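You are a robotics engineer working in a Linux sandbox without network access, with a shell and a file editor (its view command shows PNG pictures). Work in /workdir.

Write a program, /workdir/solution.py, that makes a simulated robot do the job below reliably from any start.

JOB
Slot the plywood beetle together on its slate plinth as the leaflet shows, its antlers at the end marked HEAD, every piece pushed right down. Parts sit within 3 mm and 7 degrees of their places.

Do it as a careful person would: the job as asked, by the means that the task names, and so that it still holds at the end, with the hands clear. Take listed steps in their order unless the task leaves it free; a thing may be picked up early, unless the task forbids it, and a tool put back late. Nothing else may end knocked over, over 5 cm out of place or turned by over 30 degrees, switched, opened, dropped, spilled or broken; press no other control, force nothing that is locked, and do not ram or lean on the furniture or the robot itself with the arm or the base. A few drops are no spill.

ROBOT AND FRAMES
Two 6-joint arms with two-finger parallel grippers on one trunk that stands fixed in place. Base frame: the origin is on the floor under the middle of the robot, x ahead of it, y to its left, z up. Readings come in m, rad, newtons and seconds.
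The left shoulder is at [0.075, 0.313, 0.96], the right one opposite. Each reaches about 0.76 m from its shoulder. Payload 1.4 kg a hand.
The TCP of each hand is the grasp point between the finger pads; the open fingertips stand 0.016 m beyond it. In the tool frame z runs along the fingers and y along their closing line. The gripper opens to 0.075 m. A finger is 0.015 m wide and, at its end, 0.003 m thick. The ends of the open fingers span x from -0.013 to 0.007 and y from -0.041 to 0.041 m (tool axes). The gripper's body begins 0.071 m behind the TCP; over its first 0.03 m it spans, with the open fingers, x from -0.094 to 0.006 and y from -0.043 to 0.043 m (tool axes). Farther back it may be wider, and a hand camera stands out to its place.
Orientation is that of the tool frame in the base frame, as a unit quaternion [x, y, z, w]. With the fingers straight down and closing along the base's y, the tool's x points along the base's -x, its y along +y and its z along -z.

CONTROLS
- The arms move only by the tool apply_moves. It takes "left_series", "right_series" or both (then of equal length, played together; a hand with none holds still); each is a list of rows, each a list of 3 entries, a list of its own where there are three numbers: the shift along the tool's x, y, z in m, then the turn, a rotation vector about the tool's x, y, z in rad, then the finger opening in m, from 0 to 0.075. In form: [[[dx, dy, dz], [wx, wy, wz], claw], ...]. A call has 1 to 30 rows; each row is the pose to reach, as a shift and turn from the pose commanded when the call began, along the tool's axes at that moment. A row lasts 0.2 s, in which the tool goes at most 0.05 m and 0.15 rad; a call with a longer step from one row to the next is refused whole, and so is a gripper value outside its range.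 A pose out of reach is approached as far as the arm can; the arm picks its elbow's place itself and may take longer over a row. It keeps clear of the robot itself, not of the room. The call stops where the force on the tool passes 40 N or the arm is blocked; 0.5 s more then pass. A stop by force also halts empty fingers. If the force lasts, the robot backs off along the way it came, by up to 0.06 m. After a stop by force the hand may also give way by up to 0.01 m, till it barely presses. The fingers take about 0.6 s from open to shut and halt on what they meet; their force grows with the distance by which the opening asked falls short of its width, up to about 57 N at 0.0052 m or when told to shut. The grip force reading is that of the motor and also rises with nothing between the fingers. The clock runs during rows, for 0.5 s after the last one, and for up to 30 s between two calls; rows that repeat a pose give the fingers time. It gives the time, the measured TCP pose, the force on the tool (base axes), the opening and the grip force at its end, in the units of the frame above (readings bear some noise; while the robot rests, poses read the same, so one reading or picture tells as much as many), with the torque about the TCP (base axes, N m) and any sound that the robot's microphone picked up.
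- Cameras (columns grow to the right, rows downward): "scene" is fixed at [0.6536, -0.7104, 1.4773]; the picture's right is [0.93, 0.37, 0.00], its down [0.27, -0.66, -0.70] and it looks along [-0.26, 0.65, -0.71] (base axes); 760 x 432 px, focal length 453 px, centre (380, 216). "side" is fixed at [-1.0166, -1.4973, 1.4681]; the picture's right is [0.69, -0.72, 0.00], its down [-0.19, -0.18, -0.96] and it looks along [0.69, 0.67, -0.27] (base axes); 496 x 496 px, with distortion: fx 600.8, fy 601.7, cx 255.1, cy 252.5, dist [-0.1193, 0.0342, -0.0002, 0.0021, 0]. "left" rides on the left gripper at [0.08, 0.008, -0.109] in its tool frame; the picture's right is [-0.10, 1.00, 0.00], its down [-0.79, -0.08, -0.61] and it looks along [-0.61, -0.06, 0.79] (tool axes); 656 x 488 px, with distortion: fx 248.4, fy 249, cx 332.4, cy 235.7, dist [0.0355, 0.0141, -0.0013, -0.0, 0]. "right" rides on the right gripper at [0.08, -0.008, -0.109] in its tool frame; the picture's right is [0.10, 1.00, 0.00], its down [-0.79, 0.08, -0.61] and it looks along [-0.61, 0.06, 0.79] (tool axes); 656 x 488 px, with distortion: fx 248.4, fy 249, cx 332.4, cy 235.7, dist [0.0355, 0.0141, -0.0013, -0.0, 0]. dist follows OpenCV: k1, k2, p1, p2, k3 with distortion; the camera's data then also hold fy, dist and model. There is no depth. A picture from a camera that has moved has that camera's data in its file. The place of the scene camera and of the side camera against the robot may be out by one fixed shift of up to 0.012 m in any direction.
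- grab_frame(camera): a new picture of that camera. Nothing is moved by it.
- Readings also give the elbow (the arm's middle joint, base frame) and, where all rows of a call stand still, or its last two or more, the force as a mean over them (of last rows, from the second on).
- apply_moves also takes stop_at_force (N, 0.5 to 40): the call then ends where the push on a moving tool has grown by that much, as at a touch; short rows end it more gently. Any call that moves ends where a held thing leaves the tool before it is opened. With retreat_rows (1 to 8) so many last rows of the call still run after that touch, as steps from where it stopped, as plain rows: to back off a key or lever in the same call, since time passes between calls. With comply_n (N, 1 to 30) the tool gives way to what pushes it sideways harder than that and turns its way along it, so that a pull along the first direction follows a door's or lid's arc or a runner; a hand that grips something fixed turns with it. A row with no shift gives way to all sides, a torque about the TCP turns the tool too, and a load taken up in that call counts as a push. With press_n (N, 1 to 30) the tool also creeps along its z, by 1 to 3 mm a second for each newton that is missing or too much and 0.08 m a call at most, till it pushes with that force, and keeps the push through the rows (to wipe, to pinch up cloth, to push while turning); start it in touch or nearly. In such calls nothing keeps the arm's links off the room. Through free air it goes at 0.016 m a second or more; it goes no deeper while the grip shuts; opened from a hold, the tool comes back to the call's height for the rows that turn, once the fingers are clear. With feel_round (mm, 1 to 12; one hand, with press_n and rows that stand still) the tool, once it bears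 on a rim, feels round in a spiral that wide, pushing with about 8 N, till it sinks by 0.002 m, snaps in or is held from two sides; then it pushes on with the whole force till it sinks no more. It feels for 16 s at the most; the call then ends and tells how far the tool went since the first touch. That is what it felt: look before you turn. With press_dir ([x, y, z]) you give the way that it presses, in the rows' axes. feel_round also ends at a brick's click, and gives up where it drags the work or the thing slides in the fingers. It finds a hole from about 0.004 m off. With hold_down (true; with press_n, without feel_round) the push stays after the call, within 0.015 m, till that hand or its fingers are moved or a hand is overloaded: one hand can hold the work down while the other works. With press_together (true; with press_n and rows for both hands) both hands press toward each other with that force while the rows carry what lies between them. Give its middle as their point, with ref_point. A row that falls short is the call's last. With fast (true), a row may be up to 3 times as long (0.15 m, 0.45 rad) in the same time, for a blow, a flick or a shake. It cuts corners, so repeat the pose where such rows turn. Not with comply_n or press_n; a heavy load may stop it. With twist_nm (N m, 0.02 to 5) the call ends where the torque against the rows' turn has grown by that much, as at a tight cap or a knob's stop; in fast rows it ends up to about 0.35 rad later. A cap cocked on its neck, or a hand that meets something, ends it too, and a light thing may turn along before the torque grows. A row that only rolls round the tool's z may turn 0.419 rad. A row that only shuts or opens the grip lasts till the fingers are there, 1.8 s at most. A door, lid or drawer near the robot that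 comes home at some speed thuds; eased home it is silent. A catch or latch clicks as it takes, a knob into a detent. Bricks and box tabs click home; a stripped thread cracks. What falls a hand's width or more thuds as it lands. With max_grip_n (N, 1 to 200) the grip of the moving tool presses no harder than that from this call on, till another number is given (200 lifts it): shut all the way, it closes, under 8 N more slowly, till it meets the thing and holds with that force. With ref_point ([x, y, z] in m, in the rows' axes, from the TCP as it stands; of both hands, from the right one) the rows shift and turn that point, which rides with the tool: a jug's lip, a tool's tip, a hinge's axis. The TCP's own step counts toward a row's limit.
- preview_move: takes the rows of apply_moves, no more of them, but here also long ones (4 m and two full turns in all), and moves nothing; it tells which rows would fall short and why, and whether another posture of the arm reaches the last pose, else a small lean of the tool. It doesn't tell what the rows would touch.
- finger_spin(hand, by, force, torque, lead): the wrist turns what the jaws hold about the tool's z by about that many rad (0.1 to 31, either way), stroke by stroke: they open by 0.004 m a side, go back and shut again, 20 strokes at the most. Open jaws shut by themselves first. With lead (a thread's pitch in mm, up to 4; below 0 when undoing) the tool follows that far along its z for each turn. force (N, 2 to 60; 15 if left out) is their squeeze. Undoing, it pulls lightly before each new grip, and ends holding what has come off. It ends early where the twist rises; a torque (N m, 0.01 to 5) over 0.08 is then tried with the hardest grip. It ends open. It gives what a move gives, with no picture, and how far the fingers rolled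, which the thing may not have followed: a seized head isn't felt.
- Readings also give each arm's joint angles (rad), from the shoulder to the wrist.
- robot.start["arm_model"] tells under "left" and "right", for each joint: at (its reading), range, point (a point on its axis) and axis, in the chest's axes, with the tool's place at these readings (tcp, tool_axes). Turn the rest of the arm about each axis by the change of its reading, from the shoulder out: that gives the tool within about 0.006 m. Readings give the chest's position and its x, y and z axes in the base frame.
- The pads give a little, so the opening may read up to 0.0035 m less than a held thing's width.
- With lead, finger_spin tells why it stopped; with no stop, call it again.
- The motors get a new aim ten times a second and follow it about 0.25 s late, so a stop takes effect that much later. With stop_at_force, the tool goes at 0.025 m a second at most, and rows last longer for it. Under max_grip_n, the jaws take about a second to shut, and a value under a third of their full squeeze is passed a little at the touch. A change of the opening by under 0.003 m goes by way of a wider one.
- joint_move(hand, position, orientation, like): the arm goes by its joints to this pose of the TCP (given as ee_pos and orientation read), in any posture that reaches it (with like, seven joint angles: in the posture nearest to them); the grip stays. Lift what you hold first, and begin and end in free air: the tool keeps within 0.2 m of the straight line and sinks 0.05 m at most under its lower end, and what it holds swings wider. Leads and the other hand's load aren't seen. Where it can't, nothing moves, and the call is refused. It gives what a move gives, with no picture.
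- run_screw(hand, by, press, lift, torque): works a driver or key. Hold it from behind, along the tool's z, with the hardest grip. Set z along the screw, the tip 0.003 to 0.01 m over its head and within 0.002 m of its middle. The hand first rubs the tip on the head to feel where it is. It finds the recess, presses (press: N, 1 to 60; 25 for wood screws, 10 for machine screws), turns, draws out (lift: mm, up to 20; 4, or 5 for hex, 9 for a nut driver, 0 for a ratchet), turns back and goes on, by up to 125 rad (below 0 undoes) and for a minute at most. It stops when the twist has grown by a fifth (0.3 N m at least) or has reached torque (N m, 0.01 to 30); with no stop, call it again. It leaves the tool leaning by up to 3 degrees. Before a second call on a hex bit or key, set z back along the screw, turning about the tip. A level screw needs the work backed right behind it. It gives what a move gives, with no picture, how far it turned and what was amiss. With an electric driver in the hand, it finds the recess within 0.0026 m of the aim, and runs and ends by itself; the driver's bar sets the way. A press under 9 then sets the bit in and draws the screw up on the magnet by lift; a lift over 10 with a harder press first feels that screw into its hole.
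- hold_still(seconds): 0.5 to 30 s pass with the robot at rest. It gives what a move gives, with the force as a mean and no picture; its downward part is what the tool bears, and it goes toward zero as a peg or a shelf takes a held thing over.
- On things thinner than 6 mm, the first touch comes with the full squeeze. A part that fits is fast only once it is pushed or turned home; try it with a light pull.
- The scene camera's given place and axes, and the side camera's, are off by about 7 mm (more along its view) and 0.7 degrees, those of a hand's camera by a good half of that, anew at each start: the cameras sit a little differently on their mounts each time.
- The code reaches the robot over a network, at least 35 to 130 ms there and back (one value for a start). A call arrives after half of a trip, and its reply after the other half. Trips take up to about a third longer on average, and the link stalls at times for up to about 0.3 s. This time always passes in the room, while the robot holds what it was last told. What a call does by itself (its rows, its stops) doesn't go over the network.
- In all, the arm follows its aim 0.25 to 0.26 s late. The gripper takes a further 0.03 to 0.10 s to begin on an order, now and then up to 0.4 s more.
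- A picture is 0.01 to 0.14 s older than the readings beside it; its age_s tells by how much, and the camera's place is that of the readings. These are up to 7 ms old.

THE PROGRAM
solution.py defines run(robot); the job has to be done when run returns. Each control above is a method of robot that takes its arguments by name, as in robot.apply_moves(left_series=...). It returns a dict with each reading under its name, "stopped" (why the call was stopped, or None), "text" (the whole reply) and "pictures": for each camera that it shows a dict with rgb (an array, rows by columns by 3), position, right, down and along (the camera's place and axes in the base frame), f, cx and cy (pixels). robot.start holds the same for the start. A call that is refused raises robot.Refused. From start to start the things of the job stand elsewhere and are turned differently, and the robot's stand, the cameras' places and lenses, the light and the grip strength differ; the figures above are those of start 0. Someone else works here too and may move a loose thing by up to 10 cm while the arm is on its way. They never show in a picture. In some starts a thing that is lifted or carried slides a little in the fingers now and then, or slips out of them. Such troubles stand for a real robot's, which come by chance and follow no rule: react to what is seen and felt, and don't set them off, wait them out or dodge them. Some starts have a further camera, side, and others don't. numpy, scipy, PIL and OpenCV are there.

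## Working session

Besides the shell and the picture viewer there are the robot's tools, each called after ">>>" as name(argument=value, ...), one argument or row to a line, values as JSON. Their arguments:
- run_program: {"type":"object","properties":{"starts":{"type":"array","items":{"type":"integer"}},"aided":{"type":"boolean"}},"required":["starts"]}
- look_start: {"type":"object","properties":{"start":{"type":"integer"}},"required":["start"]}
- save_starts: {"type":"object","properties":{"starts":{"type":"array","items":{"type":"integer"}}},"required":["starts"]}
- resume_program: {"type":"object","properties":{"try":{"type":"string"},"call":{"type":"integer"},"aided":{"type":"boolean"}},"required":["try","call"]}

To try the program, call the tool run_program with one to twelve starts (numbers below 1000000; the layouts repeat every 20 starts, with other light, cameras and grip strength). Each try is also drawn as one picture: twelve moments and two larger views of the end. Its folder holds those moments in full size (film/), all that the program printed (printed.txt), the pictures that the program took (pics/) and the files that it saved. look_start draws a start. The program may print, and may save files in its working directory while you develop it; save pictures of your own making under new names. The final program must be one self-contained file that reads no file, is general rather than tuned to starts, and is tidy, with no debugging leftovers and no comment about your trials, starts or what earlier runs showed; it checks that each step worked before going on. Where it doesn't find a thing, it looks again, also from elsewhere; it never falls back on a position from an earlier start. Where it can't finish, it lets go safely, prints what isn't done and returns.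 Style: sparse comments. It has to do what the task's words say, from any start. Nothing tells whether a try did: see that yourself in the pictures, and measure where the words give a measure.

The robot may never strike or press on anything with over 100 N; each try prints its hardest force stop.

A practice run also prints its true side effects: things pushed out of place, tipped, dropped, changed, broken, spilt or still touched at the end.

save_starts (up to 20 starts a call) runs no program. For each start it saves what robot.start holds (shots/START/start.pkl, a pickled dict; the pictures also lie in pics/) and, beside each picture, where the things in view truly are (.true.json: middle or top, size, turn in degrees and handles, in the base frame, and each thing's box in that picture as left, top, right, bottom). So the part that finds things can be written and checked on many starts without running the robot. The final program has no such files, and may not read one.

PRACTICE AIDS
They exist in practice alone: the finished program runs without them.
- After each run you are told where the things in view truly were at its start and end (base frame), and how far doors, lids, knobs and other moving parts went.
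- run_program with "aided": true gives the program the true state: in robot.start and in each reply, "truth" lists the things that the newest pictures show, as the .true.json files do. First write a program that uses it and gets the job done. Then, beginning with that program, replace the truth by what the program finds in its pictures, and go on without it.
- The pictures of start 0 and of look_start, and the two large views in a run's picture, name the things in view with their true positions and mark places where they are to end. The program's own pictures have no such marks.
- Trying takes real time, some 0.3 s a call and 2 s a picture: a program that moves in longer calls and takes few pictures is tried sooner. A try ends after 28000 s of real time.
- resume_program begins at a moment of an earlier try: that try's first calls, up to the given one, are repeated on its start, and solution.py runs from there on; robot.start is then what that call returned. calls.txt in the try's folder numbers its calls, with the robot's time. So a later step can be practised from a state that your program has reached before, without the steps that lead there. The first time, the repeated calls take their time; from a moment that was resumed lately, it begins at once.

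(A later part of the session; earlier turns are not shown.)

```bash
cd /workdir; cat src/a_base.py src/b_solid.py src/c_view.py src/d_chain.py
```

```text
from collections import namedtuple
from copy import copy
from functools import cache
from itertools import permutations

import cv2
import numpy as np
from scipy.linalg import block_diag
from scipy.spatial.transform import Rotation

DEG = np.pi / 180
MM = 1e-3
X, Y, Z = np.eye(3)


def turn(vector):
    return cv2.Rodrigues(np.asarray(vector, float))[0]


def rotvec(R):
    return Rotation.from_matrix(R).as_rotvec()


def frame(R=None, p=(0, 0, 0)):
    T = np.eye(4)
    if R is not None:
        T[:3, :3] = R
    T[:3, 3] = p
    return T


def inv(T):
    return frame(T[:3, :3].T, -T[:3, :3].T @ T[:3, 3])


def carry(T, points):
    return np.asarray(points) @ T[:3, :3].T + T[:3, 3]


def twist(v):
    return frame(turn(v[3:]), v[:3])


def untwist(T):
    return np.r_[T[:3, 3], rotvec(T[:3, :3])]


def shifted(T, d):
    return frame(T[:3, :3], T[:3, 3] + d)


def lifted(T, height):
    return frame(p=Z * height) @ T


def upright(T):
    return frame(turn(Z * np.arctan2(T[1, 0], T[0, 0])), T[:3, 3])


def adjoint(T):
    A = np.zeros((6, 6))
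    A[:3, :3] = A[3:, 3:] = T[:3, :3]
    x, y, z = T[:3, 3]
    A[:3, 3:] = np.array([[0, -z, y], [z, 0, -x], [-y, x, 0]]) @ T[:3, :3]
    return A


def spread(mm, degrees):
    return np.r_[np.broadcast_to(mm, 3) * MM, np.broadcast_to(degrees, 3) * DEG]
class Solid:
    """Flat faces with a colour each, and the edges between them."""

    def __init__(self):
        self.faces, self.normal, self.colour, self.edges = [], [], [], []

    def face(self, corners, normal, colour):
        self.faces.append(np.asarray(corners, float))
        self.normal.append(normal)
        self.colour.append(colour)
        return len(self.faces) - 1

    def prism(self, outline, axis, lo, hi, colour, rim=None):
        outline = np.asarray(outline, float)
        nxt = np.roll(outline, -1, 0)
        sense = np.sign((outline[:, 0] * nxt[:, 1] - outline[:, 1] * nxt[:, 0]).sum())
        a, b = (np.insert(outline, axis, h, 1) * MM for h in (lo, hi))
        first = self.face(a, -np.eye(3)[axis], colour)
        self.face(b, np.eye(3)[axis], colour)
        n = len(outline)
        for i in range(n):
            j = (i + 1) % n
            d = sense * (outline[j] - outline[i])
            normal = np.insert([d[1], -d[0]], axis, 0) / np.hypot(*d)
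            side = self.face([a[i], a[j], b[j], b[i]], normal, rim or colour)
            self.edges += [(a[i], a[j], side, first), (b[i], b[j], side, first + 1),
                           (a[j], b[j], side, first + 2 + j)]
        return self

    def box(self, xs, ys, zs, colour, side=None):
        return self.prism(rectangle(xs, ys), 2, *zs, colour, side)

    def loft(self, rings, colour):
        rings = np.asarray(rings, float) * MM
        middle, n, first = rings.mean((0, 1)), rings.shape[1], len(self.faces)
        quads = [[a[i], a[(i + 1) % n], b[(i + 1) % n], b[i]] for a, b in zip(rings, rings[1:]) for i in range(n)]
        for quad in quads + [rings[0], rings[-1]]:
            normal = np.cross(quad[2] - quad[0], quad[3] - quad[1])
            self.face(quad, normal * np.sign(normal @ (np.mean(quad, 0) - middle)) / np.linalg.norm(normal), colour)
        for k, quad in enumerate(quads):
            self.edges.append((quad[1], quad[2], first + k, first + k - k % n + (k + 1) % n))
            if k < n:
                self.edges.append((quad[0], quad[1], first + k, first + len(quads)))
        return self

    def patch(self, outline, axis, at, sign, colour):
        corners = np.insert(np.asarray(outline, float), axis, at + 0.02 * sign, 1) * MM
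        k = self.face(corners, sign * np.eye(3)[axis], colour)
        self.edges += [(a, b, k, k) for a, b in zip(corners, np.roll(corners, -1, 0))]
        return self

    def done(self):
        self.normal = np.array(self.normal, float)
        self.colour = np.array(self.colour, float)
        self.anchor = np.array([f[0] for f in self.faces])
        self.corners = np.vstack(self.faces)
        self.first = np.cumsum([0] + [len(f) for f in self.faces])
        self.a, self.b, self.f0, self.f1 = (np.array(c) for c in zip(*self.edges))
        return self


def rectangle(xs, ys):
    return [(xs[0], ys[0]), (xs[1], ys[0]), (xs[1], ys[1]), (xs[0], ys[1])]
NEAR = 0.015
GAMMA = 2.2


class View:
    """A picture with its camera; all geometry is done in an ideal pinhole image."""

    def __init__(self, picture):
        self.picture = picture
        self.light = cv2.GaussianBlur((picture["rgb"].astype(np.float32) / 255) ** GAMMA, (0, 0), 0.5)
        self.h, self.w = self.light.shape[:2]
        self.dist = np.array(picture.get("dist", np.zeros(5)), float)
        self.f = picture["f"] * (1 + 2.5 * max(self.dist[0], 0))
        self.c = np.array([picture["cx"], picture["cy"]])
        axes = np.array([picture[k] for k in ("right", "down", "along")]).T
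        self.told = frame(Rotation.from_matrix(axes).as_matrix(), picture["position"])
        self.pose = self.told

    def project(self, points):
        return self.f * points[..., :2] / points[..., 2:] + self.c

    def pixel(self, uv):
        x, y = np.moveaxis((uv - self.c) / self.f, -1, 0)
        k1, k2, p1, p2, k3 = self.dist
        r = x * x + y * y
        s = 1 + r * (k1 + r * (k2 + r * k3))
        u = self.picture["f"] * (x * s + 2 * p1 * x * y + p2 * (r + 2 * x * x))
        v = self.picture.get("fy", self.picture["f"]) * (y * s + p1 * (r + 2 * y * y) + 2 * p2 * x * y)
        return np.stack([u, v], -1) + self.c

    def inside(self, uv, margin=2):
        px = self.pixel(uv)
        near = (np.abs(uv - self.c) < (self.w * 0.7, self.h * 0.7)).all(-1)
        return near & (px > margin).all(-1) & (px < (self.w - 1 - margin, self.h - 1 - margin)).all(-1)

    def sample(self, uv):
        px = self.pixel(uv).astype(np.float32)
        return cv2.remap(self.light, px, None, cv2.INTER_CUBIC, borderMode=cv2.BORDER_REPLICATE).clip(0)

    def render(self, bodies):
        """Face number and inverse depth of every pixel, and the colour of every face."""
        ids = np.zeros((self.h, self.w), np.int32)
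        near = np.zeros((self.h, self.w), np.float32)
        xs = ((np.arange(self.w) - self.c[0]) / self.f).astype(np.float32)
        ys = ((np.arange(self.h) - self.c[1]) / self.f).astype(np.float32)
        colours, starts = [np.full((1, 3), np.nan)], [1]
        to_camera = inv(self.pose)
        for body in bodies:
            s, T = body.solid, to_camera @ body.pose
            normal = s.normal @ T[:3, :3].T
            offset = (normal * carry(T, s.anchor)).sum(1)
            corners = carry(T, s.corners)
            for k in np.flatnonzero(offset < -1e-6):
                poly = clip_near(corners[s.first[k]:s.first[k + 1]])
                if poly is None:
                    continue
                uv = self.project(poly)
                u0, v0 = np.maximum(uv.min(0), 0).astype(int)
                u1, v1 = np.minimum(uv.max(0) + 2, (self.w, self.h)).astype(int)
                if u1 <= u0 or v1 <= v0:
                    continue
                mask = np.zeros((v1 - v0, u1 - u0), np.uint8)
                cv2.fillPoly(mask, [np.round((uv - (u0, v0)) * 16).astype(np.int32)], 1, shift=4)
                n = (normal[k] / offset[k]).astype(np.float32)
                w = n[0] * xs[u0:u1] + (n[1] * ys[v0:v1, None] + n[2])
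                w = np.clip(w, 1 / poly[:, 2].max(), 1 / poly[:, 2].min())
                hit = (mask > 0) & (w > near[v0:v1, u0:u1])
                near[v0:v1, u0:u1][hit] = w[hit]
                ids[v0:v1, u0:u1][hit] = starts[-1] + k
            colours.append(s.colour * (0.78 + 0.22 * s.normal @ body.pose[2, :3])[:, None])
            starts.append(starts[-1] + len(s.faces))
        return ids, near, np.vstack(colours), starts

    def edge_points(self, bodies, wanted, step=4.0):
        """Points on the visible edges of the wanted bodies, with the colour step expected there."""
        ids, near, colours, starts = self.render(bodies)
        tone = np.log(colours + 12)
        rows = []
        for index, body in enumerate(bodies):
            if body not in wanted:
                continue
            s, T = body.solid, inv(self.pose) @ body.pose
            front = ((s.normal @ T[:3, :3].T) * carry(T, s.anchor)).sum(1) < 0
            a, b = carry(T, s.a), carry(T, s.b)
            size = np.linalg.norm(b - a, axis=1) * self.f / np.maximum((a[:, 2] + b[:, 2]) / 2, 0.06)
            count = np.where((front[s.f0] | front[s.f1]) & (size > 2.5), np.clip(size // step, 1, 120), 0).astype(int)
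            e = np.repeat(np.arange(len(count)), count)
            t = (np.arange(len(e)) - np.repeat(np.cumsum(count) - count, count) + 0.75) / (count[e] + 0.5)
            P = a[e] + t[:, None] * (b - a)[e]
            keep = P[:, 2] > 2 * NEAR
            e, t, P = e[keep], t[keep], P[keep]
            uv = self.project(P)
            d = (b - a)[e]
            along = d[:, :2] - P[:, :2] * d[:, 2:] / P[:, 2:]
            length = np.linalg.norm(along, axis=1) + 1e-12
            normal = along[:, ::-1] * (1, -1) / length[:, None]
            keep = self.inside(uv, 4) & (uv > 3).all(1) & (uv < (self.w - 4, self.h - 4)).all(1)
            keep &= length * self.f / P[:, 2] > 2.5
            e, t, P, uv, normal = e[keep], t[keep], P[keep], uv[keep], normal[keep]
            side, own, clear = [], False, True
            for sign in (-1.6, 1.6):
                u, v = np.round(uv + sign * normal).astype(int).T
                k = ids[v, u]
                mine = (k == starts[index] + s.f0[e]) | (k == starts[index] + s.f1[e])
                same = (k >= starts[index]) & (k < starts[index + 1])
                slack = np.where(same, 0.008, 0.003)
                own, clear = own | mine, clear & (mine | (near[v, u] * (P[:, 2] - slack) < 1))
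                side.append(k)
            jump = tone[side[1]] - tone[side[0]]
            keep = own & clear & (side[0] != side[1]) & ~(np.linalg.norm(jump, axis=1) < 0.16)
            local = s.a[e] + t[:, None] * (s.b - s.a)[e]
            rows.append([c[keep] for c in (np.full(len(e), index), local, uv, normal, jump, e, t)])
        return [np.concatenate(c) for c in zip(*rows)]

    def candidates(self, uv, normal, jump, reach, scale=1.0):
        """Up to five picture edges along each normal: their offsets and how well they match."""
        n = int(reach / scale) + 5
        s = np.arange(-n, n + 1) * scale
        line = uv[:, None] + s[:, None] * normal[:, None]
        across = normal[:, None, ::-1] * (1.2, -1.2)
        profile = sum(self.sample(line + k * across) for k in (-1, 0, 1)) / 3
        tone = np.log(255 * profile ** (1 / GAMMA) + 12)
        slope = tone[:, 2:] - tone[:, :-2]
        slope -= 0.4 * slope.mean(2, keepdims=True)
        known = np.isfinite(jump[:, 0])
        want = np.nan_to_num(jump - 0.4 * jump.mean(1, keepdims=True))
        strength = np.linalg.norm(want, axis=1)
        size = np.linalg.norm(slope, axis=2) + 1e-6
        agree = np.einsum("nsc,nc->ns", slope, want) / size / (strength[:, None] + 1e-6)
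        agree = np.where(known[:, None], agree.clip(0) ** 2, 0.4)
        score = size * agree * self.inside(line[:, 1:-1])
        peak = np.zeros_like(score)
        peak[:, 3:-3] = score[:, 3:-3] * (score[:, 3:-3] >= score[:, 2:-4]) * (score[:, 3:-3] > score[:, 4:-2])
        k = np.argsort(-peak, 1)[:, :5]
        row = np.arange(len(k))[:, None]
        value = peak[row, k]
        k = k.clip(3, score.shape[1] - 4)
        rise = profile[:, 2:] - profile[:, :-2]
        g = np.stack([(rise[row, k + j] * rise[row, k]).sum(-1) for j in range(-3, 4)], -1)
        top = 1 + g[..., 1:6].argmax(-1)[..., None]
        lo, mid, hi = (np.take_along_axis(g, top + j, -1)[..., 0] for j in (-1, 0, 1))
        fine = (0.5 * (hi - lo) / np.maximum(2 * mid - lo - hi, 1e-6)).clip(-1, 1)
        offset = (k + top[..., 0] - 3 + fine + 1 - n) * scale
        level = 0.10 + 0.15 * np.where(known, strength, 0.4)[:, None]
        return offset, value ** 2 / (value ** 2 + level ** 2)


def clip_near(poly):
    ahead = poly[:, 2] > NEAR
    if ahead.all() or not ahead.any():
        return poly if ahead.all() else None
    out = []
    for a, b in zip(poly, np.roll(poly, -1, 0)):
        if a[2] > NEAR:
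            out.append(a)
        if (a[2] > NEAR) != (b[2] > NEAR):
            out.append(a + (b - a) * (NEAR - a[2]) / (b[2] - a[2]))
    return np.array(out)
def spin(axis, angle):
    T = np.zeros(np.shape(angle) + (4, 4))
    i, j = (axis + 1) % 3, (axis + 2) % 3
    T[..., axis, axis] = T[..., 3, 3] = 1
    T[..., i, i] = T[..., j, j] = np.cos(angle)
    T[..., j, i] = np.sin(angle)
    T[..., i, j] = -np.sin(angle)
    return T


class Chain:
    """Closed-form kinematics of one arm: azimuth, three pitches, wrist yaw and roll."""

    AXES = (2, 1, 1, 1, 2, 0)

    def __init__(self, start, side):
        model = start["arm_model"][side]
        self.real = [i for i, axis in enumerate(model["axis"]) if np.any(axis)]
        chest = frame(np.array(start["chest axes"]).T, start["chest position"])
        point = carry(chest, model["point"])[self.real]
        axis = (np.array(model["axis"]) @ chest[:3, :3].T)[self.real]
        tool = chest @ frame(Rotation.from_matrix(np.array(model["tool_axes"]).T).as_matrix(), model["tcp"])
        wrist = point[5] + axis[5] * ((point[4] - point[5]) @ axis[5])
        self.upper, self.fore, self.link = np.linalg.norm(np.diff([*point[1:4], wrist], axis=0), axis=1)
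        self.root = np.r_[point[0, :2], point[1, 2]]
        self.out = np.linalg.norm(point[1] - self.root)
        self.wrist = carry(inv(tool), wrist)
        self.tool = frame(np.array([-Z, Y, X]).T) @ frame(p=-self.wrist)
        self.steps = [self.root, self.out * X, self.upper * X, self.fore * X, self.link * X, 0 * X]
        self.sign = np.ones(6)
        home = self.solve(tool)
        own = [T[:3, k] for T, k in zip(self.frames(home), self.AXES)]
        self.sign = np.sign((own * axis).sum(1))
        self.zero = home - self.sign * np.array(model["at"])[self.real]
        self.limits = np.sort(self.zero[:, None] + self.sign[:, None] * np.array(model["range"])[self.real], 1)
        self.limits[2, 0] = max(self.limits[2, 0], 0.03)

    def frames(self, q):
        T, out = np.eye(4), []
        for k, (step, axis) in enumerate(zip(self.steps, self.AXES)):
            T = T @ frame(p=step) @ spin(axis, q[..., k])
            out.append(T)
        return out

    def pose(self, q):
        return self.frames(q)[-1] @ self.tool

    def solve(self, T):
        wrist = T[..., :3, :3] @ self.wrist + T[..., :3, 3] - self.root
        azimuth = np.arctan2(wrist[..., 1], wrist[..., 0])
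        R = (spin(2, -azimuth) @ T)[..., :3, :3]
        pitch = np.arctan2(-R[..., 2, 2], R[..., 0, 2])
        yaw = np.arcsin(R[..., 1, 2].clip(-1, 1))
        roll = np.arctan2(R[..., 1, 0], R[..., 1, 1])
        r = np.hypot(wrist[..., 0], wrist[..., 1]) - self.out - self.link * np.cos(pitch)
        h = wrist[..., 2] + self.link * np.sin(pitch)
        a, b, d = self.upper, self.fore, np.hypot(r, h)
        elbow = np.arccos(((d * d - a * a - b * b) / (2 * a * b)).clip(-1, 1))
        shoulder = np.arctan2(-h, r) - np.arctan2(b * np.sin(elbow), a + b * np.cos(elbow))
        return np.stack([azimuth, shoulder, elbow, pitch - shoulder - elbow, yaw, roll], -1)

    def spare(self, q):
        """How much farther the elbow could stretch the arm."""
        return (self.upper + self.fore) * (1 - np.cos(q[..., 2].clip(0) / 2))

    def slack(self, q):
        return np.minimum(q - self.limits[:, 0], self.limits[:, 1] - q).min(-1)

    def jacobian(self, q):
        frames = self.frames(q)
        tip = (frames[-1] @ self.tool)[:3, 3]
        return np.array([np.r_[np.cross(T[:3, k], tip - T[:3, 3]), T[:3, k]] for T, k in zip(frames, self.AXES)]).T

    def load(self, q):
        """Rough gravity torque on each joint."""
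        frames = self.frames(q)
        masses = ((1, 0.13, 1.4), (2, 0.12, 1.0), (4, 0, 0.8), (5, 0.08, 0.8))
        return np.array([sum(9.81 * kg * np.cross(Z, carry(frames[i], along * X) - T[:3, 3]) @ T[:3, axis]
                             for i, along, kg in masses if i >= j) for j, (T, axis) in enumerate(zip(frames, self.AXES))])
```

```bash
cd /workdir; cat src/e_kit.py src/f_belief.py
```

```text
# The kit, in mm. A piece's frame: x along it, y through the sheet, z up from its lower edge.
SLOT, CHAMFER, HALF = 3.3, 1.6, 3
BENCH_HEIGHT = 0.74
FIELD = 40
PLINTH_TOP, HOLE_DEPTH, BOARD_TOP = 12, 10.3, 6
LEG_STATIONS = (-70, -14, 70)
BENCH, BURNT, BIRCH, GRIPPER = (165, 170, 160), (95, 62, 40), (225, 195, 140), (55, 50, 48)
SLATE, HOLE, BOARD = (128, 125, 130), (15, 15, 18), (190, 150, 95)


def slot(x, mouth, floor):
    lip = mouth + np.sign(floor - mouth) * CHAMFER
    half = [(SLOT, floor), (SLOT, lip), (SLOT + CHAMFER, mouth)]
    return [(x - u, z) for u, z in half[::-1]] + [(x + u, z) for u, z in half]


def mirrored(half):
    return half + [(-x, z) for x, z in half[::-1] if x]


def dome(a, b, notch=()):
    arc = [(a * np.cos(t), 8 + b * np.sin(t)) for t in np.arange(8) * np.pi / 16]
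    if notch:
        arc = [p for p in arc if p[0] > notch[0][0] + 1] + notch + [p for p in arc if p[0] < notch[-1][0] - 1]
    return mirrored(slot(0, 0, 12)[3:] + [(a - 3, 0)] + arc + [(0, 8 + b)])


def spine_outline():
    mouths = (44, 46, 52, 55, 62, 64, 62, 55, 46)
    below = [p for x in LEG_STATIONS for p in slot(x, 0, 10)]
    above = [p for i, mouth in enumerate(mouths) for p in slot(28 * i - 112, mouth, 34)]
    return [(-108, 0)] + below + [(104, 0), (126, 22), (124, 40)] + above[::-1] + [(-126, 36), (-124, 14)]


class Kind:
    def __init__(self, outline, colour, spots=(), symmetric=True):
        self.outline, self.symmetric = np.array(outline, float), symmetric
        self.height = self.outline[:, 1].max()
        solid = Solid().prism(outline, 1, -HALF, HALF, colour, BURNT)
        ring = np.exp(0.2j * np.pi * np.arange(10))
        for x, z, radius, tint in spots:
            for sign in (-1, 1):
                solid.patch(np.c_[x + radius * ring.real, z + radius * ring.imag], 1, sign * HALF, sign, tint)
        self.solid = solid.done()
        self.length = np.ptp(self.outline[:, 0])
        mask = np.zeros((2 * (70 + 2 * FIELD), 2 * (260 + 2 * FIELD)), np.uint8)
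        cv2.fillPoly(mask, [np.round(32 * (self.outline + (130 + FIELD, FIELD))).astype(np.int32)], 1, shift=4)
        self.field = (cv2.distanceTransform(1 - mask, cv2.DIST_L2, 5) - cv2.distanceTransform(mask, cv2.DIST_L2, 5)) / 2
        rim = np.vstack([np.linspace(a, b, int(np.linalg.norm(b - a) / 4) + 1, endpoint=False)
                         for a, b in zip(self.outline, np.roll(self.outline, -1, 0))])
        self.rim = np.vstack([np.insert(rim, 1, y, 1) for y in (-HALF, HALF)]) * MM

    def outside(self, x, z):
        """Signed distance from the outline, in mm."""
        i = np.clip(2 * (z + FIELD) + 0.5, 0, self.field.shape[0] - 1).astype(int)
        j = np.clip(2 * (x + 130 + FIELD) + 0.5, 0, self.field.shape[1] - 1).astype(int)
        return self.field[i, j]

    def distance(self, points):
        x, y, z = points.T / MM
        a, b = self.outside(x, z), np.abs(y) - HALF
        return (np.hypot(a.clip(0), b.clip(0)) + np.maximum(a, b).clip(None, 0)) * MM


KINDS = {
    "leg arch": Kind(mirrored([(24, 30), (46, 40), (55, 12), (55, 1.6), (56.6, 0), (65.4, 0), (67, 1.6), (67, 12),
                               (54, 57), (22, 50)] + slot(0, 50, 40)[:2:-1]), (62, 44, 32)),
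    "spine": Kind(spine_outline(), BIRCH, symmetric=False),
    "large rib": Kind(dome(52, 48, slot(27, 45.8, 32)[:2:-1] + slot(27, 51.3, 32)[2::-1]), (200, 60, 35)),
    "middle rib": Kind(dome(40, 39), (225, 135, 35)),
    "neck shield": Kind(dome(36, 37), (58, 48, 40)),
    "tail rib": Kind(dome(26, 30), (60, 105, 185)),
    "antlers": Kind(mirrored(slot(0, 0, 12)[3:] + [(16, 0), (20, 16), (33, 28), (37, 46), (29, 62), (17, 69), (26, 52),
                                                   (18, 49), (25, 42), (21, 34), (12, 36)]), BIRCH),
    "head piece": Kind(dome(24, 30), (85, 140, 60), [(x, 24, 5.5, (225, 220, 205)) for x in (-11, 11)]),
    "wing case": Kind(mirrored(slot(0, 0, 12)[3:] + slot(28, 0, 12) + [(48, 0), (47, 22), (36, 38), (16, 46)]),
                      (200, 55, 30), [(x, z, 4.7, (45, 25, 20)) for x, z in mirrored([(29, 23), (9.6, 34), (0, 21)])]),
    "name plate": Kind(mirrored([(33.4, 0), (35, 1.6), (35, 34), (31, 38)]), BIRCH),
}

# Each rack: the size of its board, and per groove the piece, its middle and the length of the rails.
RACKS = [
    ((270, 262), [("leg arch", x, 54, 145) for x in (-110, -40, 30)] + [("spine", 105, -1, 200)]
     + [("name plate", -110, -81, 75)] + [("wing case", x, -81, 90) for x in (-40, 30)]),
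    ((270, 235), [("middle rib", x, -52.5, 80) for x in (-110, -55)] + [("large rib", x, -52.5, 80) for x in (0, 55, 110)]
     + [(name, x, 67.5, 56) for name, x in (("head piece", -85), ("tail rib", -20), ("neck shield", 45), ("antlers", 110))]),
]


def seat(x, y, z, across):
    return frame(turn(Z * np.pi / 2 * across), np.array([x, y, PLINTH_TOP - HOLE_DEPTH + z]) * MM)


# The leaflet's steps: every piece with its seat on the plinth, whose HEAD end is at -x.
STEPS = [
    [("leg arch", seat(x, 0, 0, True)) for x in sorted(LEG_STATIONS, key=abs)],
    [("spine", seat(0, 0, 30, False))],
    [("large rib", seat(x, 0, 52, True)) for x in (0, 28, 56)],
    [("middle rib", seat(x, 0, 52, True)) for x in (-28, 84)],
    [("neck shield", seat(-56, 0, 52, True)), ("tail rib", seat(112, 0, 52, True))],
    [("antlers", seat(-112, 0, 52, True)), ("head piece", seat(-84, 0, 52, True))],
    [("wing case", seat(28, y, 72, False)) for y in (-27, 27)],
    [("name plate", seat(28, -71, 0, False))],
]
PLINTH_SIZE = (260, 170)
HOLES = [(x, y, 7, 13.2) for x in LEG_STATIONS for y in (-61, 61)] + [(28, -71, 71, 7)]


def centred(x, y, length, width):
    return (x - length / 2, x + length / 2), (y - width / 2, y + width / 2)


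def plinth_solid():
    solid = Solid().box(*centred(0, 0, *PLINTH_SIZE), (0, PLINTH_TOP), SLATE, (95, 92, 97))
    for hole in HOLES:
        solid.patch(rectangle(*centred(*hole)), 2, PLINTH_TOP, 1, HOLE)
    return solid.done()


def rack_solid(size, grooves):
    solid = Solid().box(*centred(0, 0, *size), (0, BOARD_TOP), BOARD, (150, 115, 70))
    for _, x, y, length in grooves:
        for side in (-6.7, 6.7):
            solid.box(*centred(x + side, y, 6, length), (BOARD_TOP, BOARD_TOP + 10.3), (205, 170, 115), (165, 130, 80))
    return solid.done()


# Sections of a finger along the tool's z: its thickness and its extent in x.
FINGER = np.array([(16, 3.1, 5.9, -4.4), (4, 4, 7.4, -15.7), (-16, 5.4, 10, -28.7), (-58, 16.6, 15.4, -54.9),
                   (-70, 16, 17, -69)])


def finger_solid(side, pad=0.0):
    rings = [[(a + pad, 0, z), (a + pad, side * (t + pad), z), (b - pad, side * (t + pad), z), (b - pad, 0, z)]
             for z, t, a, b in FINGER + np.outer(np.arange(len(FINGER)) == 0, (pad, 0, 0, 0))]
    return Solid().loft(rings, GRIPPER).done()
class Node:
    """A frame that rides on another one; the belief holds how far it is off its nominal place."""

    def __init__(self, belief, parent, local, sd, solid=None, name=""):
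        self.belief, self.solid, self.name = belief, solid, name
        self.at = belief.grow(np.ones(6))
        belief.nodes.append(self)
        self.put(parent, local, sd)

    def put(self, parent, local, sd, pose=None):
        self.parent, self.local = parent, local
        off = 0 if pose is None else untwist(inv(parent.pose @ local) @ pose)
        self.belief.reset(self.at, sd, off)

    def loosen(self, sd):
        self.belief.P[self.at, self.at] += np.diag(sd ** 2)

    @property
    def off(self):
        return self.belief.x[self.at]

    @property
    def sd(self):
        return np.sqrt(np.diag(self.belief.P)[self.at])

    def support(self):
        return self.parent.pose @ self.local, self.parent.motion.copy()

    def refresh(self):
        nominal, self.motion = self.support()
        self.pose = nominal @ twist(self.off)
        self.motion[:, self.at] += adjoint(frame(nominal[:3, :3], self.pose[:3, 3]))


class Room:
    parent, pose = None, np.eye(4)

    def __init__(self, size):
        self.motion = np.zeros((6, size))


class Belief:
    """One Gaussian over the errors of the arms and of all poses, updated by matching edges."""

    SIZE = 200

    def __init__(self):
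        self.x, self.P = np.zeros(self.SIZE), np.zeros((self.SIZE, self.SIZE))
        self.room, self.nodes, self.used = Room(self.SIZE), [], 0
        self.rng = np.random.default_rng(0)

    def grow(self, sd, mean=0):
        at = slice(self.used, self.used + len(sd))
        self.used = at.stop
        self.x[at], self.P[at, at] = mean, np.diag(np.square(sd))
        return at

    def reset(self, at, sd, mean=0):
        self.P[at], self.P[:, at] = 0, 0
        self.x[at], self.P[at, at] = mean, np.diag(sd ** 2)
        self.refresh()

    def fade(self, at, keep, sd):
        self.x[at] *= keep
        self.P[at] *= keep
        self.P[:, at] *= keep
        self.P[at, at] += np.diag((1 - keep ** 2) * sd ** 2)

    def refresh(self, x=None):
        if x is not None:
            self.x = x.copy()
        done, todo = {self.room}, self.nodes
        while todo:
            for node in todo:
                if node.parent in done:
                    node.refresh()
                    done.add(node)
            todo = [node for node in todo if node not in done]

    def supposing(self, camera, body, pose):
        """The likeliest state in which the camera sees the body as if it stood at this pose."""
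        A = adjoint(inv(body.pose)) @ (body.motion - camera.motion)
        S = A @ self.P @ A.T + np.diag(spread((1, 1, 30), (8, 8, 0.5)) ** 2)
        return self.x + self.P @ A.T @ np.linalg.solve(S, untwist(inv(body.pose) @ pose))

    def draw(self, scale=1.0):
        values, vectors = np.linalg.eigh(self.P)
        return self.x + scale * vectors @ (np.sqrt(values.clip(0)) * self.rng.normal(size=self.SIZE))

    def match(self, view, camera, bodies, wanted, start=None, blur=10.0):
        """Fit the state to one picture, without taking the result over."""
        prior, result = self.x, Match(self.x, self.P)
        x = prior if start is None else start
        for _ in range(5):
            self.refresh(x)
            view.pose = camera.pose
            index, local, uv, normal, jump = view.edge_points(bodies, wanted)[:5]
            if len(index) < 12:
                break
            seen, first, group = np.unique(index, return_index=True, return_inverse=True)
            seen = [bodies[i] for i in seen]
            world = np.vstack([carry(b.pose, p) for b, p in zip(seen, np.split(local, first[1:]))])
            P = carry(inv(view.pose), world)
            g = view.f / P[:, 2:] * np.c_[normal, -(normal * P[:, :2]).sum(1) / P[:, 2]] @ view.pose[:3, :3].T
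            rows = np.c_[g, np.cross(world, g)]
            outer = rows[:, :, None] * rows[:, None, :]
            A = np.vstack([b.motion - camera.motion for b in seen])
            PA = self.P @ A.T
            S = A @ PA + block_diag(*[adjoint(b.pose) * EDGE_BIAS ** 2 @ adjoint(b.pose).T for b in seen])
            own = np.array([S[k:k + 6, k:k + 6] for k in range(0, len(S), 6)])
            width = np.clip(1.3 * np.sqrt((outer * own[group]).sum((1, 2)) + 0.5), 0.7, blur)
            blur = width.max()
            offset, quality = view.candidates(uv, normal, jump, 2 * blur + 2, 2.0 if blur > 5 else 1.0)
            y0, y = A @ (prior - x), np.zeros(len(S))
            for shrink in (1, 1, 0.8, 0.8, 0.65, 0.5, 0.5, 0.4, 0.4, 0.4):
                s = np.maximum(width * shrink, 0.65)
                miss = offset - (rows * y.reshape(-1, 6)[group]).sum(1)[:, None]
                w = quality * np.exp(-0.5 * (miss / s[:, None]) ** 2)
                w /= w.sum(1, keepdims=True) + 0.3
                trust = 1 / (0.25 + 1.0 * s * s)
                H = block_diag(*np.add.reduceat(outer * (trust * w.sum(1))[:, None, None], first))
                b = np.add.reduceat(rows * (trust * (w * offset).sum(1))[:, None], first).ravel()
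                gain = np.eye(len(S)) + H @ S
                pull = np.linalg.solve(gain, b - H @ y0)
                y = y0 + S @ pull
            x = prior + PA @ pull
            if blur < 1.8:
                hits = np.add.reduceat(w.sum(1), first)
                result = Match(x, self.P - PA @ np.linalg.solve(gain, H) @ PA.T, pull @ S @ pull,
                               dict(zip(seen, zip(hits, np.bincount(group)))))
                break
            blur = max(0.45 * blur, 1.5)
        self.refresh(prior)
        return result

    def accept(self, match):
        self.P = (match.P + match.P.T) / 2
        self.refresh(match.x)


class Match:
    def __init__(self, x, P, strain=0.0, edges=None):
        self.x, self.P, self.edges = x, P, edges or {}
        self.score = sum(hits - 0.28 * count for hits, count in self.edges.values()) - strain / 2

    def count(self, *bodies):
        return sum(self.edges.get(body, (0, 0))[1] for body in bodies)

    def share(self, *bodies):
        return sum(self.edges.get(body, (0, 0))[0] for body in bodies) / max(self.count(*bodies), 1)


EDGE_BIAS = spread(0.12, 0.08)
```

```bash
cd /workdir; cat src/g_hand.py src/h_scene.py
```

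```text
DOWN = np.diag([-1.0, 1.0, -1.0])
WIDE = 0.075
DRIFT = spread(0.5, 0.15)
FRICTION = np.array([4.5, 12.5, 9.5, 7.2, 7.5, 7.0]) * 1e-3
STIFFNESS = np.array([80, 80, 80, 10, 10, 10])
DRIFT_LIMIT = spread(5, 0.8)
RUN_IN = np.array([10, 15, 15, 15, 15, 15]) * 1e-3
STEP, TWIST = 0.04, 0.12
PALM = Solid().box((-96, 22), (-70, 70), (-170, -62), GRIPPER).done()
# Balls round the gripper and its camera, in the tool frame: middle and radius.
BALLS = np.array([(-5, 0, 0, 25), (-20, 0, -40, 45), (-40, -25, -95, 62), (-40, 25, -95, 62), (-40, 0, -160, 55),
                  (30, 0, -120, 40), (80, 0, -118, 35)]) * MM


def between(a, b, step, least=1):
    d = untwist(inv(a) @ b)
    n = max(int(max(np.linalg.norm(d[:3]), 0.2 * np.linalg.norm(d[3:])) / step + 0.9), least)
    return [a @ twist(d * k / n) for k in range(1, n + 1)]


class Stuck(Exception):
    """A step cannot go on."""


class Slipped(Exception):
    """A piece has left the fingers that held it."""


class Fixed:
    """A solid that is carried along by a frame."""

    def __init__(self, parent, solid):
        self.parent, self.solid, self.local = parent, solid, np.eye(4)

    @property
    def pose(self):
        return self.parent.pose @ self.local

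    @property
    def motion(self):
        return self.parent.motion


class Tool(Node):
    """The true tool frame: the reading, corrected for base tilt, joint offsets, sag and backlash."""

    def __init__(self, belief, chain, q):
        self.chain, self.q, self.lean = chain, q, np.zeros(6)
        self.errors = belief.grow(np.r_[15, 15, 15, 35, 25, 50, 1, 1.5, 6, 6, [0.7] * 6] * 1e-3,
                                  np.r_[[0] * 6, 1, 0, 10, 4, -3, [-0.8] * 5] * 1e-3)
        base = Node(belief, belief.room, frame(p=chain.root), spread(4, 1))
        super().__init__(belief, base, inv(base.local), DRIFT)

    def terms(self, q, lean):
        return np.hstack([np.eye(6), np.diag(self.chain.load(q))[:, 1:5], np.diag(lean)])

    def support(self):
        T, motion = super().support()
        B = self.terms(self.q, self.lean)
        frames = [T @ F for F in self.chain.frames(self.q + B @ self.belief.x[self.errors])]
        axes = np.array([F[:3, k] for F, k in zip(frames, self.chain.AXES)])
        motion[:, self.errors] += np.hstack([np.cross([F[:3, 3] for F in frames], axes), axes]).T @ B
        return frames[-1] @ self.chain.tool, motion

    def joints_for(self, poses, lean=np.zeros(6)):
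        """The readings at which the tool truly has these poses."""
        q = self.chain.solve(inv(self.parent.pose @ self.local) @ poses @ inv(twist(self.off)))
        shift = self.terms(np.reshape(q, (-1, 6))[-1], lean) @ self.belief.x[self.errors]
        return q - shift

    def pose_for(self, q):
        shift = self.terms(np.reshape(q, (-1, 6))[-1], np.zeros(6)) @ self.belief.x[self.errors]
        return self.parent.pose @ self.local @ self.chain.pose(q + shift) @ twist(self.off)


class Hand:
    def __init__(self, robot, belief, side):
        self.robot, self.belief, self.side = robot, belief, side
        self.outward = 1 if side == "left" else -1
        self.chain = Chain(robot.start, side)
        read = self.read_pose(robot.start)
        self.tool = Tool(belief, self.chain, self.chain.solve(read))
        self.camera = Node(belief, self.tool, inv(read) @ View(robot.start["pictures"][side]).told,
                           spread((2.5, 2.5, 5), 0.5))
        self.fingers = [Fixed(self.tool, finger_solid(s)) for s in (-1, 1)]
        self.masks = [Fixed(self.tool, finger_solid(s, 1.5)) for s in (-1, 1)]
        self.palm = Fixed(self.tool, PALM)
        self.command = self.aim = self.tool.q
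        self.drift, self.synced = np.zeros(6), False
        self.opening, self.piece, self.other = min(robot.start[side + "_width"], WIDE), None, None
        self.take(robot.start)

    @property
    def q(self):
        return self.tool.q

    @property
    def pose(self):
        return self.tool.pose

    def read_pose(self, reply):
        return frame(Rotation.from_quat(reply[self.side + "_orientation"]).as_matrix(), reply[self.side + "_ee_pos"])

    def take(self, reply):
        before = self.chain.pose(self.q)
        read = self.read_pose(reply)
        moved = np.linalg.norm(untwist(inv(before) @ read) * np.repeat([1, 0.2], 3))
        self.tool.q = self.chain.solve(read)
        self.tool.lean = np.tanh((self.command - self.q) / (0.5 * FRICTION))
        self.belief.fade(self.tool.at, np.exp(-moved / 0.15 - min(moved / 0.02, 0.1)), DRIFT)
        self.belief.refresh()
        self.width, self.force = reply[self.side + "_width"], np.array(reply[self.side + "_ft_force"])
        self.angles = list(reply[self.side + "_joint angles"])
        gap = max(self.width, 2 * HALF * MM if self.piece and self.opening < self.width else 0)
        for pair in (self.fingers, self.masks):
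            for finger, s in zip(pair, (-1, 1)):
                finger.local = frame(p=s * gap / 2 * Y)

    def call(self, control, **arguments):
        """Use a control of the robot. An arm at rest creeps, so both take the new readings."""
        reply = getattr(self.robot, control)(**arguments)
        for hand in (self, self.other):
            hand.take(reply)
        return reply

    def sync(self):
        """Rows count from the commanded pose, which no reading tells; a move to a named pose makes it known."""
        q, pose = self.q, self.chain.pose(self.q)
        try:
            reply = self.call("joint_move", hand=self.side, position=pose[:3, 3].tolist(), like=self.angles,
                              orientation=Rotation.from_matrix(pose[:3, :3]).as_quat().tolist())
        except self.robot.Refused:
            return
        self.command, self.synced = q, not reply["stopped"]

    def send(self, commands, opening=None, **options):
        """Play joint-space commands as rows; False if a call ended early."""
        if opening is not None:
            self.opening = float(np.clip(opening, 0, WIDE))
        commands = list(commands)
        while commands:
            origin, rows = self.chain.pose(self.command), []
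            while commands and len(rows) < 30:
                pose, last = self.chain.pose(commands[0]), self.chain.pose(self.command)
                step = untwist(inv(last) @ pose)
                excess = max(np.linalg.norm(step[:3]) / 0.047, np.linalg.norm(step[3:]) / 0.14)
                self.command = commands.pop(0) if excess < 1 else (self.command + commands[0]) / 2 \
                    if excess < 1.8 else self.command + (commands[0] - self.command) * 0.8 / excess
                row = untwist(inv(origin) @ self.chain.pose(self.command))
                rows.append([row[:3].tolist(), row[3:].tolist(), self.opening])
            reply = self.call("apply_moves", **{self.side + "_series": rows}, **options)
            cut = reply["stopped"] or "as far as the arm can" in reply["text"]
            if cut:
                self.command, self.aim, self.synced = self.q, self.q, False
            if self.piece and not self.opening and self.width < 0.002:
                raise Slipped(self)
            if cut:
                return False
        return True

    def follow(self, path, rest=0, onward=False, **options):
        """Run through joint readings, leading each joint by its friction."""
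        last, commands = self.aim if onward else self.q, []
        lead = self.command - last
        for q in path:
            moving = np.abs(q - last) > 0.15 * FRICTION
            lead = np.where(moving, FRICTION * np.sign(q - last), lead.clip(-FRICTION, FRICTION))
            last = np.where(moving, q, last)
            commands.append(q + lead)
        self.aim = path[-1]
        return self.send(commands + commands[-1:] * rest, **options)

    def line(self, pose, step=STEP, **options):
        lean = np.tanh((self.tool.joints_for(pose) - self.q) / FRICTION)
        return self.follow(self.tool.joints_for(np.array(between(self.pose, pose, step)), lean), **options)

    def aiming(self, poses, lean):
        """Joint readings for these poses, less the error with which the arm has lately arrived."""
        shift, spin_ = -self.drift.reshape(2, 3) @ turn(Z * self.q[0]).T
        return self.tool.joints_for(np.array([frame(turn(spin_) @ T[:3, :3], T[:3, 3] + shift) for T in poses]), lean)

    def approach(self, start, goal, end=None, **options):
        """Go from start to goal, and on to end, with every joint running steadily one way so that its lag repeats."""
        a, b = self.aiming([start, goal], 0 * self.q)
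        sense = np.where(b - a < -0.001, -1, 1)
        extra = sense * (RUN_IN - np.abs(b - a)).clip(0)
        run, on = between(start, goal, 0.005, 4), between(goal, end, 0.003) if end is not None else []
        path = self.aiming([start, *run, *on], sense)
        path[:len(run) + 1] -= np.outer(np.linspace(len(run) / 4, 0, len(run) + 1).clip(0, 1), extra)
        back = self.tool.joints_for(np.array(between(self.pose, start, 0.01)))[:-1]
        return self.follow([*back, path[0], *path], rest=1, **options)

    def go_on(self, pose):
        """Continue an approach from where it was aimed."""
        end = self.aiming([pose], self.tool.lean)[0]
        rows = len(between(self.chain.pose(self.aim), self.chain.pose(end), 0.004))
        return self.follow(np.linspace(self.aim, end, rows + 1)[1:], rest=1, onward=True)

    def learn(self, shift, spin_=(0, 0, 0)):
        """Take over part of the error with which the last approach ended."""
        gain = 0.8 if np.linalg.norm(shift) > 0.0012 else 0.4
        miss = np.array([gain * shift, 0.5 * np.array(spin_)]) @ turn(Z * self.q[0])
        self.drift = (self.drift + miss.ravel()).clip(-DRIFT_LIMIT, DRIFT_LIMIT)

    def wind(self, force, point):
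        """How far the soft joints must be wound up to bear on a point with a force."""
        return self.chain.jacobian(self.q).T @ np.r_[force, np.cross(point - self.pose[:3, 3], force)] / STIFFNESS

    def nearby(self, poses):
        q = self.tool.joints_for(np.array([self.pose, *poses]))
        return self.q + q[1:] - q[0]

    def push(self, force, point, sink=0.0):
        wind = self.wind(force, point)
        command = self.nearby([lifted(self.pose, -sink)])[0] + wind + FRICTION * np.tanh(wind / FRICTION)
        return self.send([*np.linspace(self.command, command, 5)[1:], command])

    def wiggle(self, force, point, middle, swing):
        """Bear on a point and twist to and fro about the upright through it."""
        angles = middle + swing * np.sin(np.arange(11) * np.pi / 5)
        poses = frame(p=point) @ spin(2, angles) @ frame(p=-point) @ lifted(self.pose, -0.002)
        return self.follow(self.nearby(poses) + self.wind(force, point), onward=True)

    def ease(self):
        self.aim = self.q
        return self.send(np.linspace(self.command, self.q, 3)[[1, 2, 2]])

    def balls(self, q):
        """Middles and radii of balls that cover the arm."""
        frames = self.chain.frames(q)
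        joints = [T[..., None, :3, 3] for T in frames[1:5]]
        steps = np.linspace(0, 1, 5)[1:, None]
        tool = frames[-1] @ self.chain.tool
        gripper = BALLS[:, :3] @ np.swapaxes(tool[..., :3, :3], -1, -2) + tool[..., None, :3, 3]
        links = [a + steps * (b - a) for a, b in zip(joints[:2], joints[1:])] + [joints[3]]
        return np.concatenate(links + [gripper], -2), np.r_[[0.055] * 9, BALLS[:, 3]]

    def gap(self, q, other, other_q=None):
        """How far the arm at these joint angles stays from the other one."""
        (a, ra), (b, rb) = self.balls(q), other.balls(other.q if other_q is None else other_q)
        return (np.linalg.norm(a[..., :, None, :] - b[..., None, :, :], axis=-1) - ra[:, None] - rb).min((-1, -2))

    def arc(self, a, b):
        poses = self.chain.pose(np.linspace(a, b, 9))
        steps = np.array([untwist(inv(u) @ v) for u, v in zip(poses, poses[1:])])
        n = 8 * max(np.linalg.norm(steps[:, :3], axis=1).max() / STEP, np.linalg.norm(steps[:, 3:], axis=1).max() / TWIST)
        return np.linspace(a, b, int(n) + 2)[1:]

    def swing(self, *stops, **options):
        if not self.synced:
            self.sync()
        stops = [self.q, *stops]
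        return self.follow(np.vstack([self.arc(a, b) for a, b in zip(stops, stops[1:])]), **options)

    def grip(self, opening, rows=3, **options):
        return self.send([self.command] * rows, opening, **options)
IN_GROOVE = spread((0.7, 0.3, 0.1), (0.8, 0.1, 0.2))
ANYWHERE = spread((40, 40, 0), (0, 0, 6))


class Piece(Node):
    def __init__(self, rack, name, x, y):
        self.kind, self.place, self.seat = KINDS[name], "rack", None
        local = frame(turn(-Z * np.pi / 2), np.array([x, y, BOARD_TOP]) * MM)
        super().__init__(rack.belief, rack, local, IN_GROOVE, self.kind.solid, name)


class Slab(Node):
    """A board that lies on the bench; marks are its rectangles with their inner and outer colour."""

    def __init__(self, bench, name, solid, size, top, marks):
        super().__init__(bench.belief, bench, np.eye(4), ANYWHERE, solid, name)
        self.size, self.top, self.marks, self.found = size, top, marks, False


class Scene:
    def __init__(self, robot):
        self.belief = Belief()
        self.hands = [Hand(robot, self.belief, side) for side in ("left", "right")]
        self.hands[0].other, self.hands[1].other = self.hands[::-1]
        self.bench = Node(self.belief, self.belief.room, frame(p=BENCH_HEIGHT * Z), spread((0, 0, 10), 0),
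                          Solid().box((0, 1200), (-1000, 1000), (-30, 0), BENCH).done())
        self.plinth = Slab(self.bench, "plinth", plinth_solid(), PLINTH_SIZE, PLINTH_TOP,
                           [([(0, 0, *PLINTH_SIZE)], SLATE, BENCH), (HOLES, HOLE, SLATE)])
        self.racks = [Slab(self.bench, "rack", rack_solid(size, grooves), size, BOARD_TOP, [([(0, 0, *size)], BOARD, BENCH)])
                      for size, grooves in RACKS]
        self.pieces = [Piece(rack, *groove[:3]) for rack, (_, grooves) in zip(self.racks, RACKS) for groove in grooves]
        self.slabs = self.racks + [self.plinth]

    def on(self, slab):
        return [slab] + [p for p in self.pieces if slab in (p.parent, p.parent.parent)]

    def seated(self, name=None):
        return [p for p in self.pieces if p.place == "seated" and name in (None, p.name)]

    def things(self):
        return [b for slab in self.slabs if slab.found for b in self.on(slab)] + \
               [p for p in self.pieces if p.place in ("held", "loose")]

    def bodies(self, things):
        return things + [b for hand in self.hands for b in hand.masks + [hand.palm]] + [self.bench]

    def picture(self, hand):
        hand.call("hold_still", seconds=0.5)
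        return View(hand.robot.grab_frame(camera=hand.side)["pictures"][hand.side])

    def best_match(self, view, hand, wanted, starts, blur=10.0, bodies=None):
        bodies = bodies or self.bodies(list(dict.fromkeys(self.things() + wanted)))
        matches = [self.belief.match(view, hand.camera, bodies, wanted, start, blur) for start in starts]
        return max(matches, key=lambda match: match.score)

    def fit_fingers(self, view, hand):
        """Find where the camera truly sits on the hand."""
        starts = [self.belief.x.copy() for _ in range(5)]
        for start, depth in zip(starts, np.linspace(-1.6, 1.6, 5)):
            start[hand.camera.at.start + 2] += depth * hand.camera.sd[2]
        match = self.best_match(view, hand, hand.fingers, starts, bodies=hand.fingers + [hand.palm])
        if match.share(*hand.fingers) > 0.4:
            self.belief.accept(match)

    def outlines(self, view, hand, slab, count=3):
        """Rough poses of a slab, by matching its marks in the picture laid flat on the bench."""
        cell, coarse, margin = 0.002, 3, 32
        xs, ys = np.arange(0.1, 0.88, cell), np.arange(-0.6, 0.6, cell)
        grid = np.stack(np.broadcast_arrays(xs[:, None], ys, self.bench.pose[2, 3] + slab.top * MM), -1)
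        view.pose = hand.camera.pose
        local = carry(inv(view.pose), grid)
        local[..., 2] = local[..., 2].clip(NEAR)
        uv = view.project(local)
        covered = view.render([b for h in self.hands for b in h.masks + [h.palm]])[0] > 0
        covered = cv2.remap(cv2.dilate(covered.astype(np.uint8), np.ones((7, 7))), uv.astype(np.float32), None, 0)
        valid = view.inside(uv, 4) & (covered == 0)
        tone = cv2.GaussianBlur(tone_of(255 * view.sample(uv) ** (1 / GAMMA)), (0, 0), 0.8)
        slope = np.array(np.gradient(tone, axis=(0, 1)))
        size = np.sqrt((slope ** 2).sum((0, 3))) + 1e-6
        sides = 24
        yaws = np.arange(90) * 4 * DEG
        votes = np.zeros((len(yaws), len(xs[::coarse]), len(ys[::coarse])), np.float32)
        for rectangles, inner, outer in slab.marks:
            want = tone_of(np.array(inner, float)) - tone_of(np.array(outer, float))
            strength = np.linalg.norm(want)
            gx, gy = slope @ (want / strength)
            maps = []
            for angle in np.arange(sides) * 2 * np.pi / sides:
                along = -(gx * np.cos(angle) + gy * np.sin(angle))
                vote = (along / size).clip(0) ** 3 * (along / (0.12 * strength)).clip(0, 1)
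                vote = cv2.blur(cv2.dilate(np.where(valid, vote, 0.25).astype(np.float32), np.ones((5, 5))), (3, 3))
                maps.append(np.pad(vote[::coarse, ::coarse], margin))
            points = np.vstack([rim_points(*r) for r in rectangles])
            for vote, yaw in zip(votes, yaws):
                shifts = np.round(points[:, :2] @ turn(Z * yaw)[:2, :2].T / (cell * coarse)).astype(int) + margin
                facing = np.round((points[:, 2] + yaw) * sides / (2 * np.pi)).astype(int) % sides
                for (i, j), k in zip(shifts, facing):
                    vote += maps[k][i:i + vote.shape[0], j:j + vote.shape[1]] / (len(points) * len(slab.marks))
        found = []
        for _ in range(count):
            k, i, j = np.unravel_index(votes.argmax(), votes.shape)
            place = [xs[i * coarse], ys[j * coarse], self.bench.pose[2, 3]]
            found += [(votes[n, i, j], frame(turn(Z * yaws[n]), place)) for n in (k, k - len(yaws) // 2)]
            votes[np.abs(np.sin(yaws - yaws[k])) < 0.3, max(i - 5, 0):i + 6, max(j - 5, 0):j + 6] = 0
        return found

    def locate(self, view, hand, slab, outlines):
        """Try the rough poses of a slab with the full model; True if one of them holds."""
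        belief, group, best = self.belief, self.on(slab), None
        kept = belief.x.copy(), belief.P.copy(), slab.local
        for vote, pose in outlines:
            if not slab.found:
                slab.put(self.bench, inv(self.bench.pose) @ pose, ANYWHERE)
            match = self.best_match(view, hand, group, [belief.supposing(hand.camera, slab, pose)], 8.0)
            match.score += 150 * (vote - 0.5) * (slab is self.plinth)
            if best is None or match.score > best[0].score:
                best = match, slab.local
        if best and best[0].share(*group) > (0.33 if slab is self.plinth else 0.4) and best[0].score > 50:
            slab.local, slab.found = best[1], True
            belief.accept(best[0])
            return True
        belief.x, belief.P, slab.local = kept
        belief.refresh()
        return False

    def search(self, view, hand):
        """Look for every slab in a picture whose camera may still be far off."""
        todo, seen = list(self.slabs), []
        while todo:
            outlines = {slab: self.outlines(view, hand, slab) for slab in todo}
            for slab in sorted(todo, key=lambda s: -outlines[s][0][0]):
                todo.remove(slab)
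                if self.locate(view, hand, slab, [o for o in outlines[slab] if o[0] > 0.42]):
                    seen.append(slab)
                    break
        return seen


def tone_of(colour):
    tone = np.log(colour + 12)
    return tone - 0.4 * tone.mean(-1, keepdims=True)


def rim_points(x, y, length, width):
    """Points round a rectangle, in m, each with the direction of its outward normal."""
    points = []
    for k, (out, span) in enumerate([(length, width), (width, length)] * 2):
        n = max(round(span / 14), 1)
        for along in (np.arange(n) + 0.5) / n - 0.5:
            p = complex(x, y) + complex(out / 2, along * span) * 1j ** k
            points.append((p.real * MM, p.imag * MM, k * np.pi / 2))
    return np.array(points)
```

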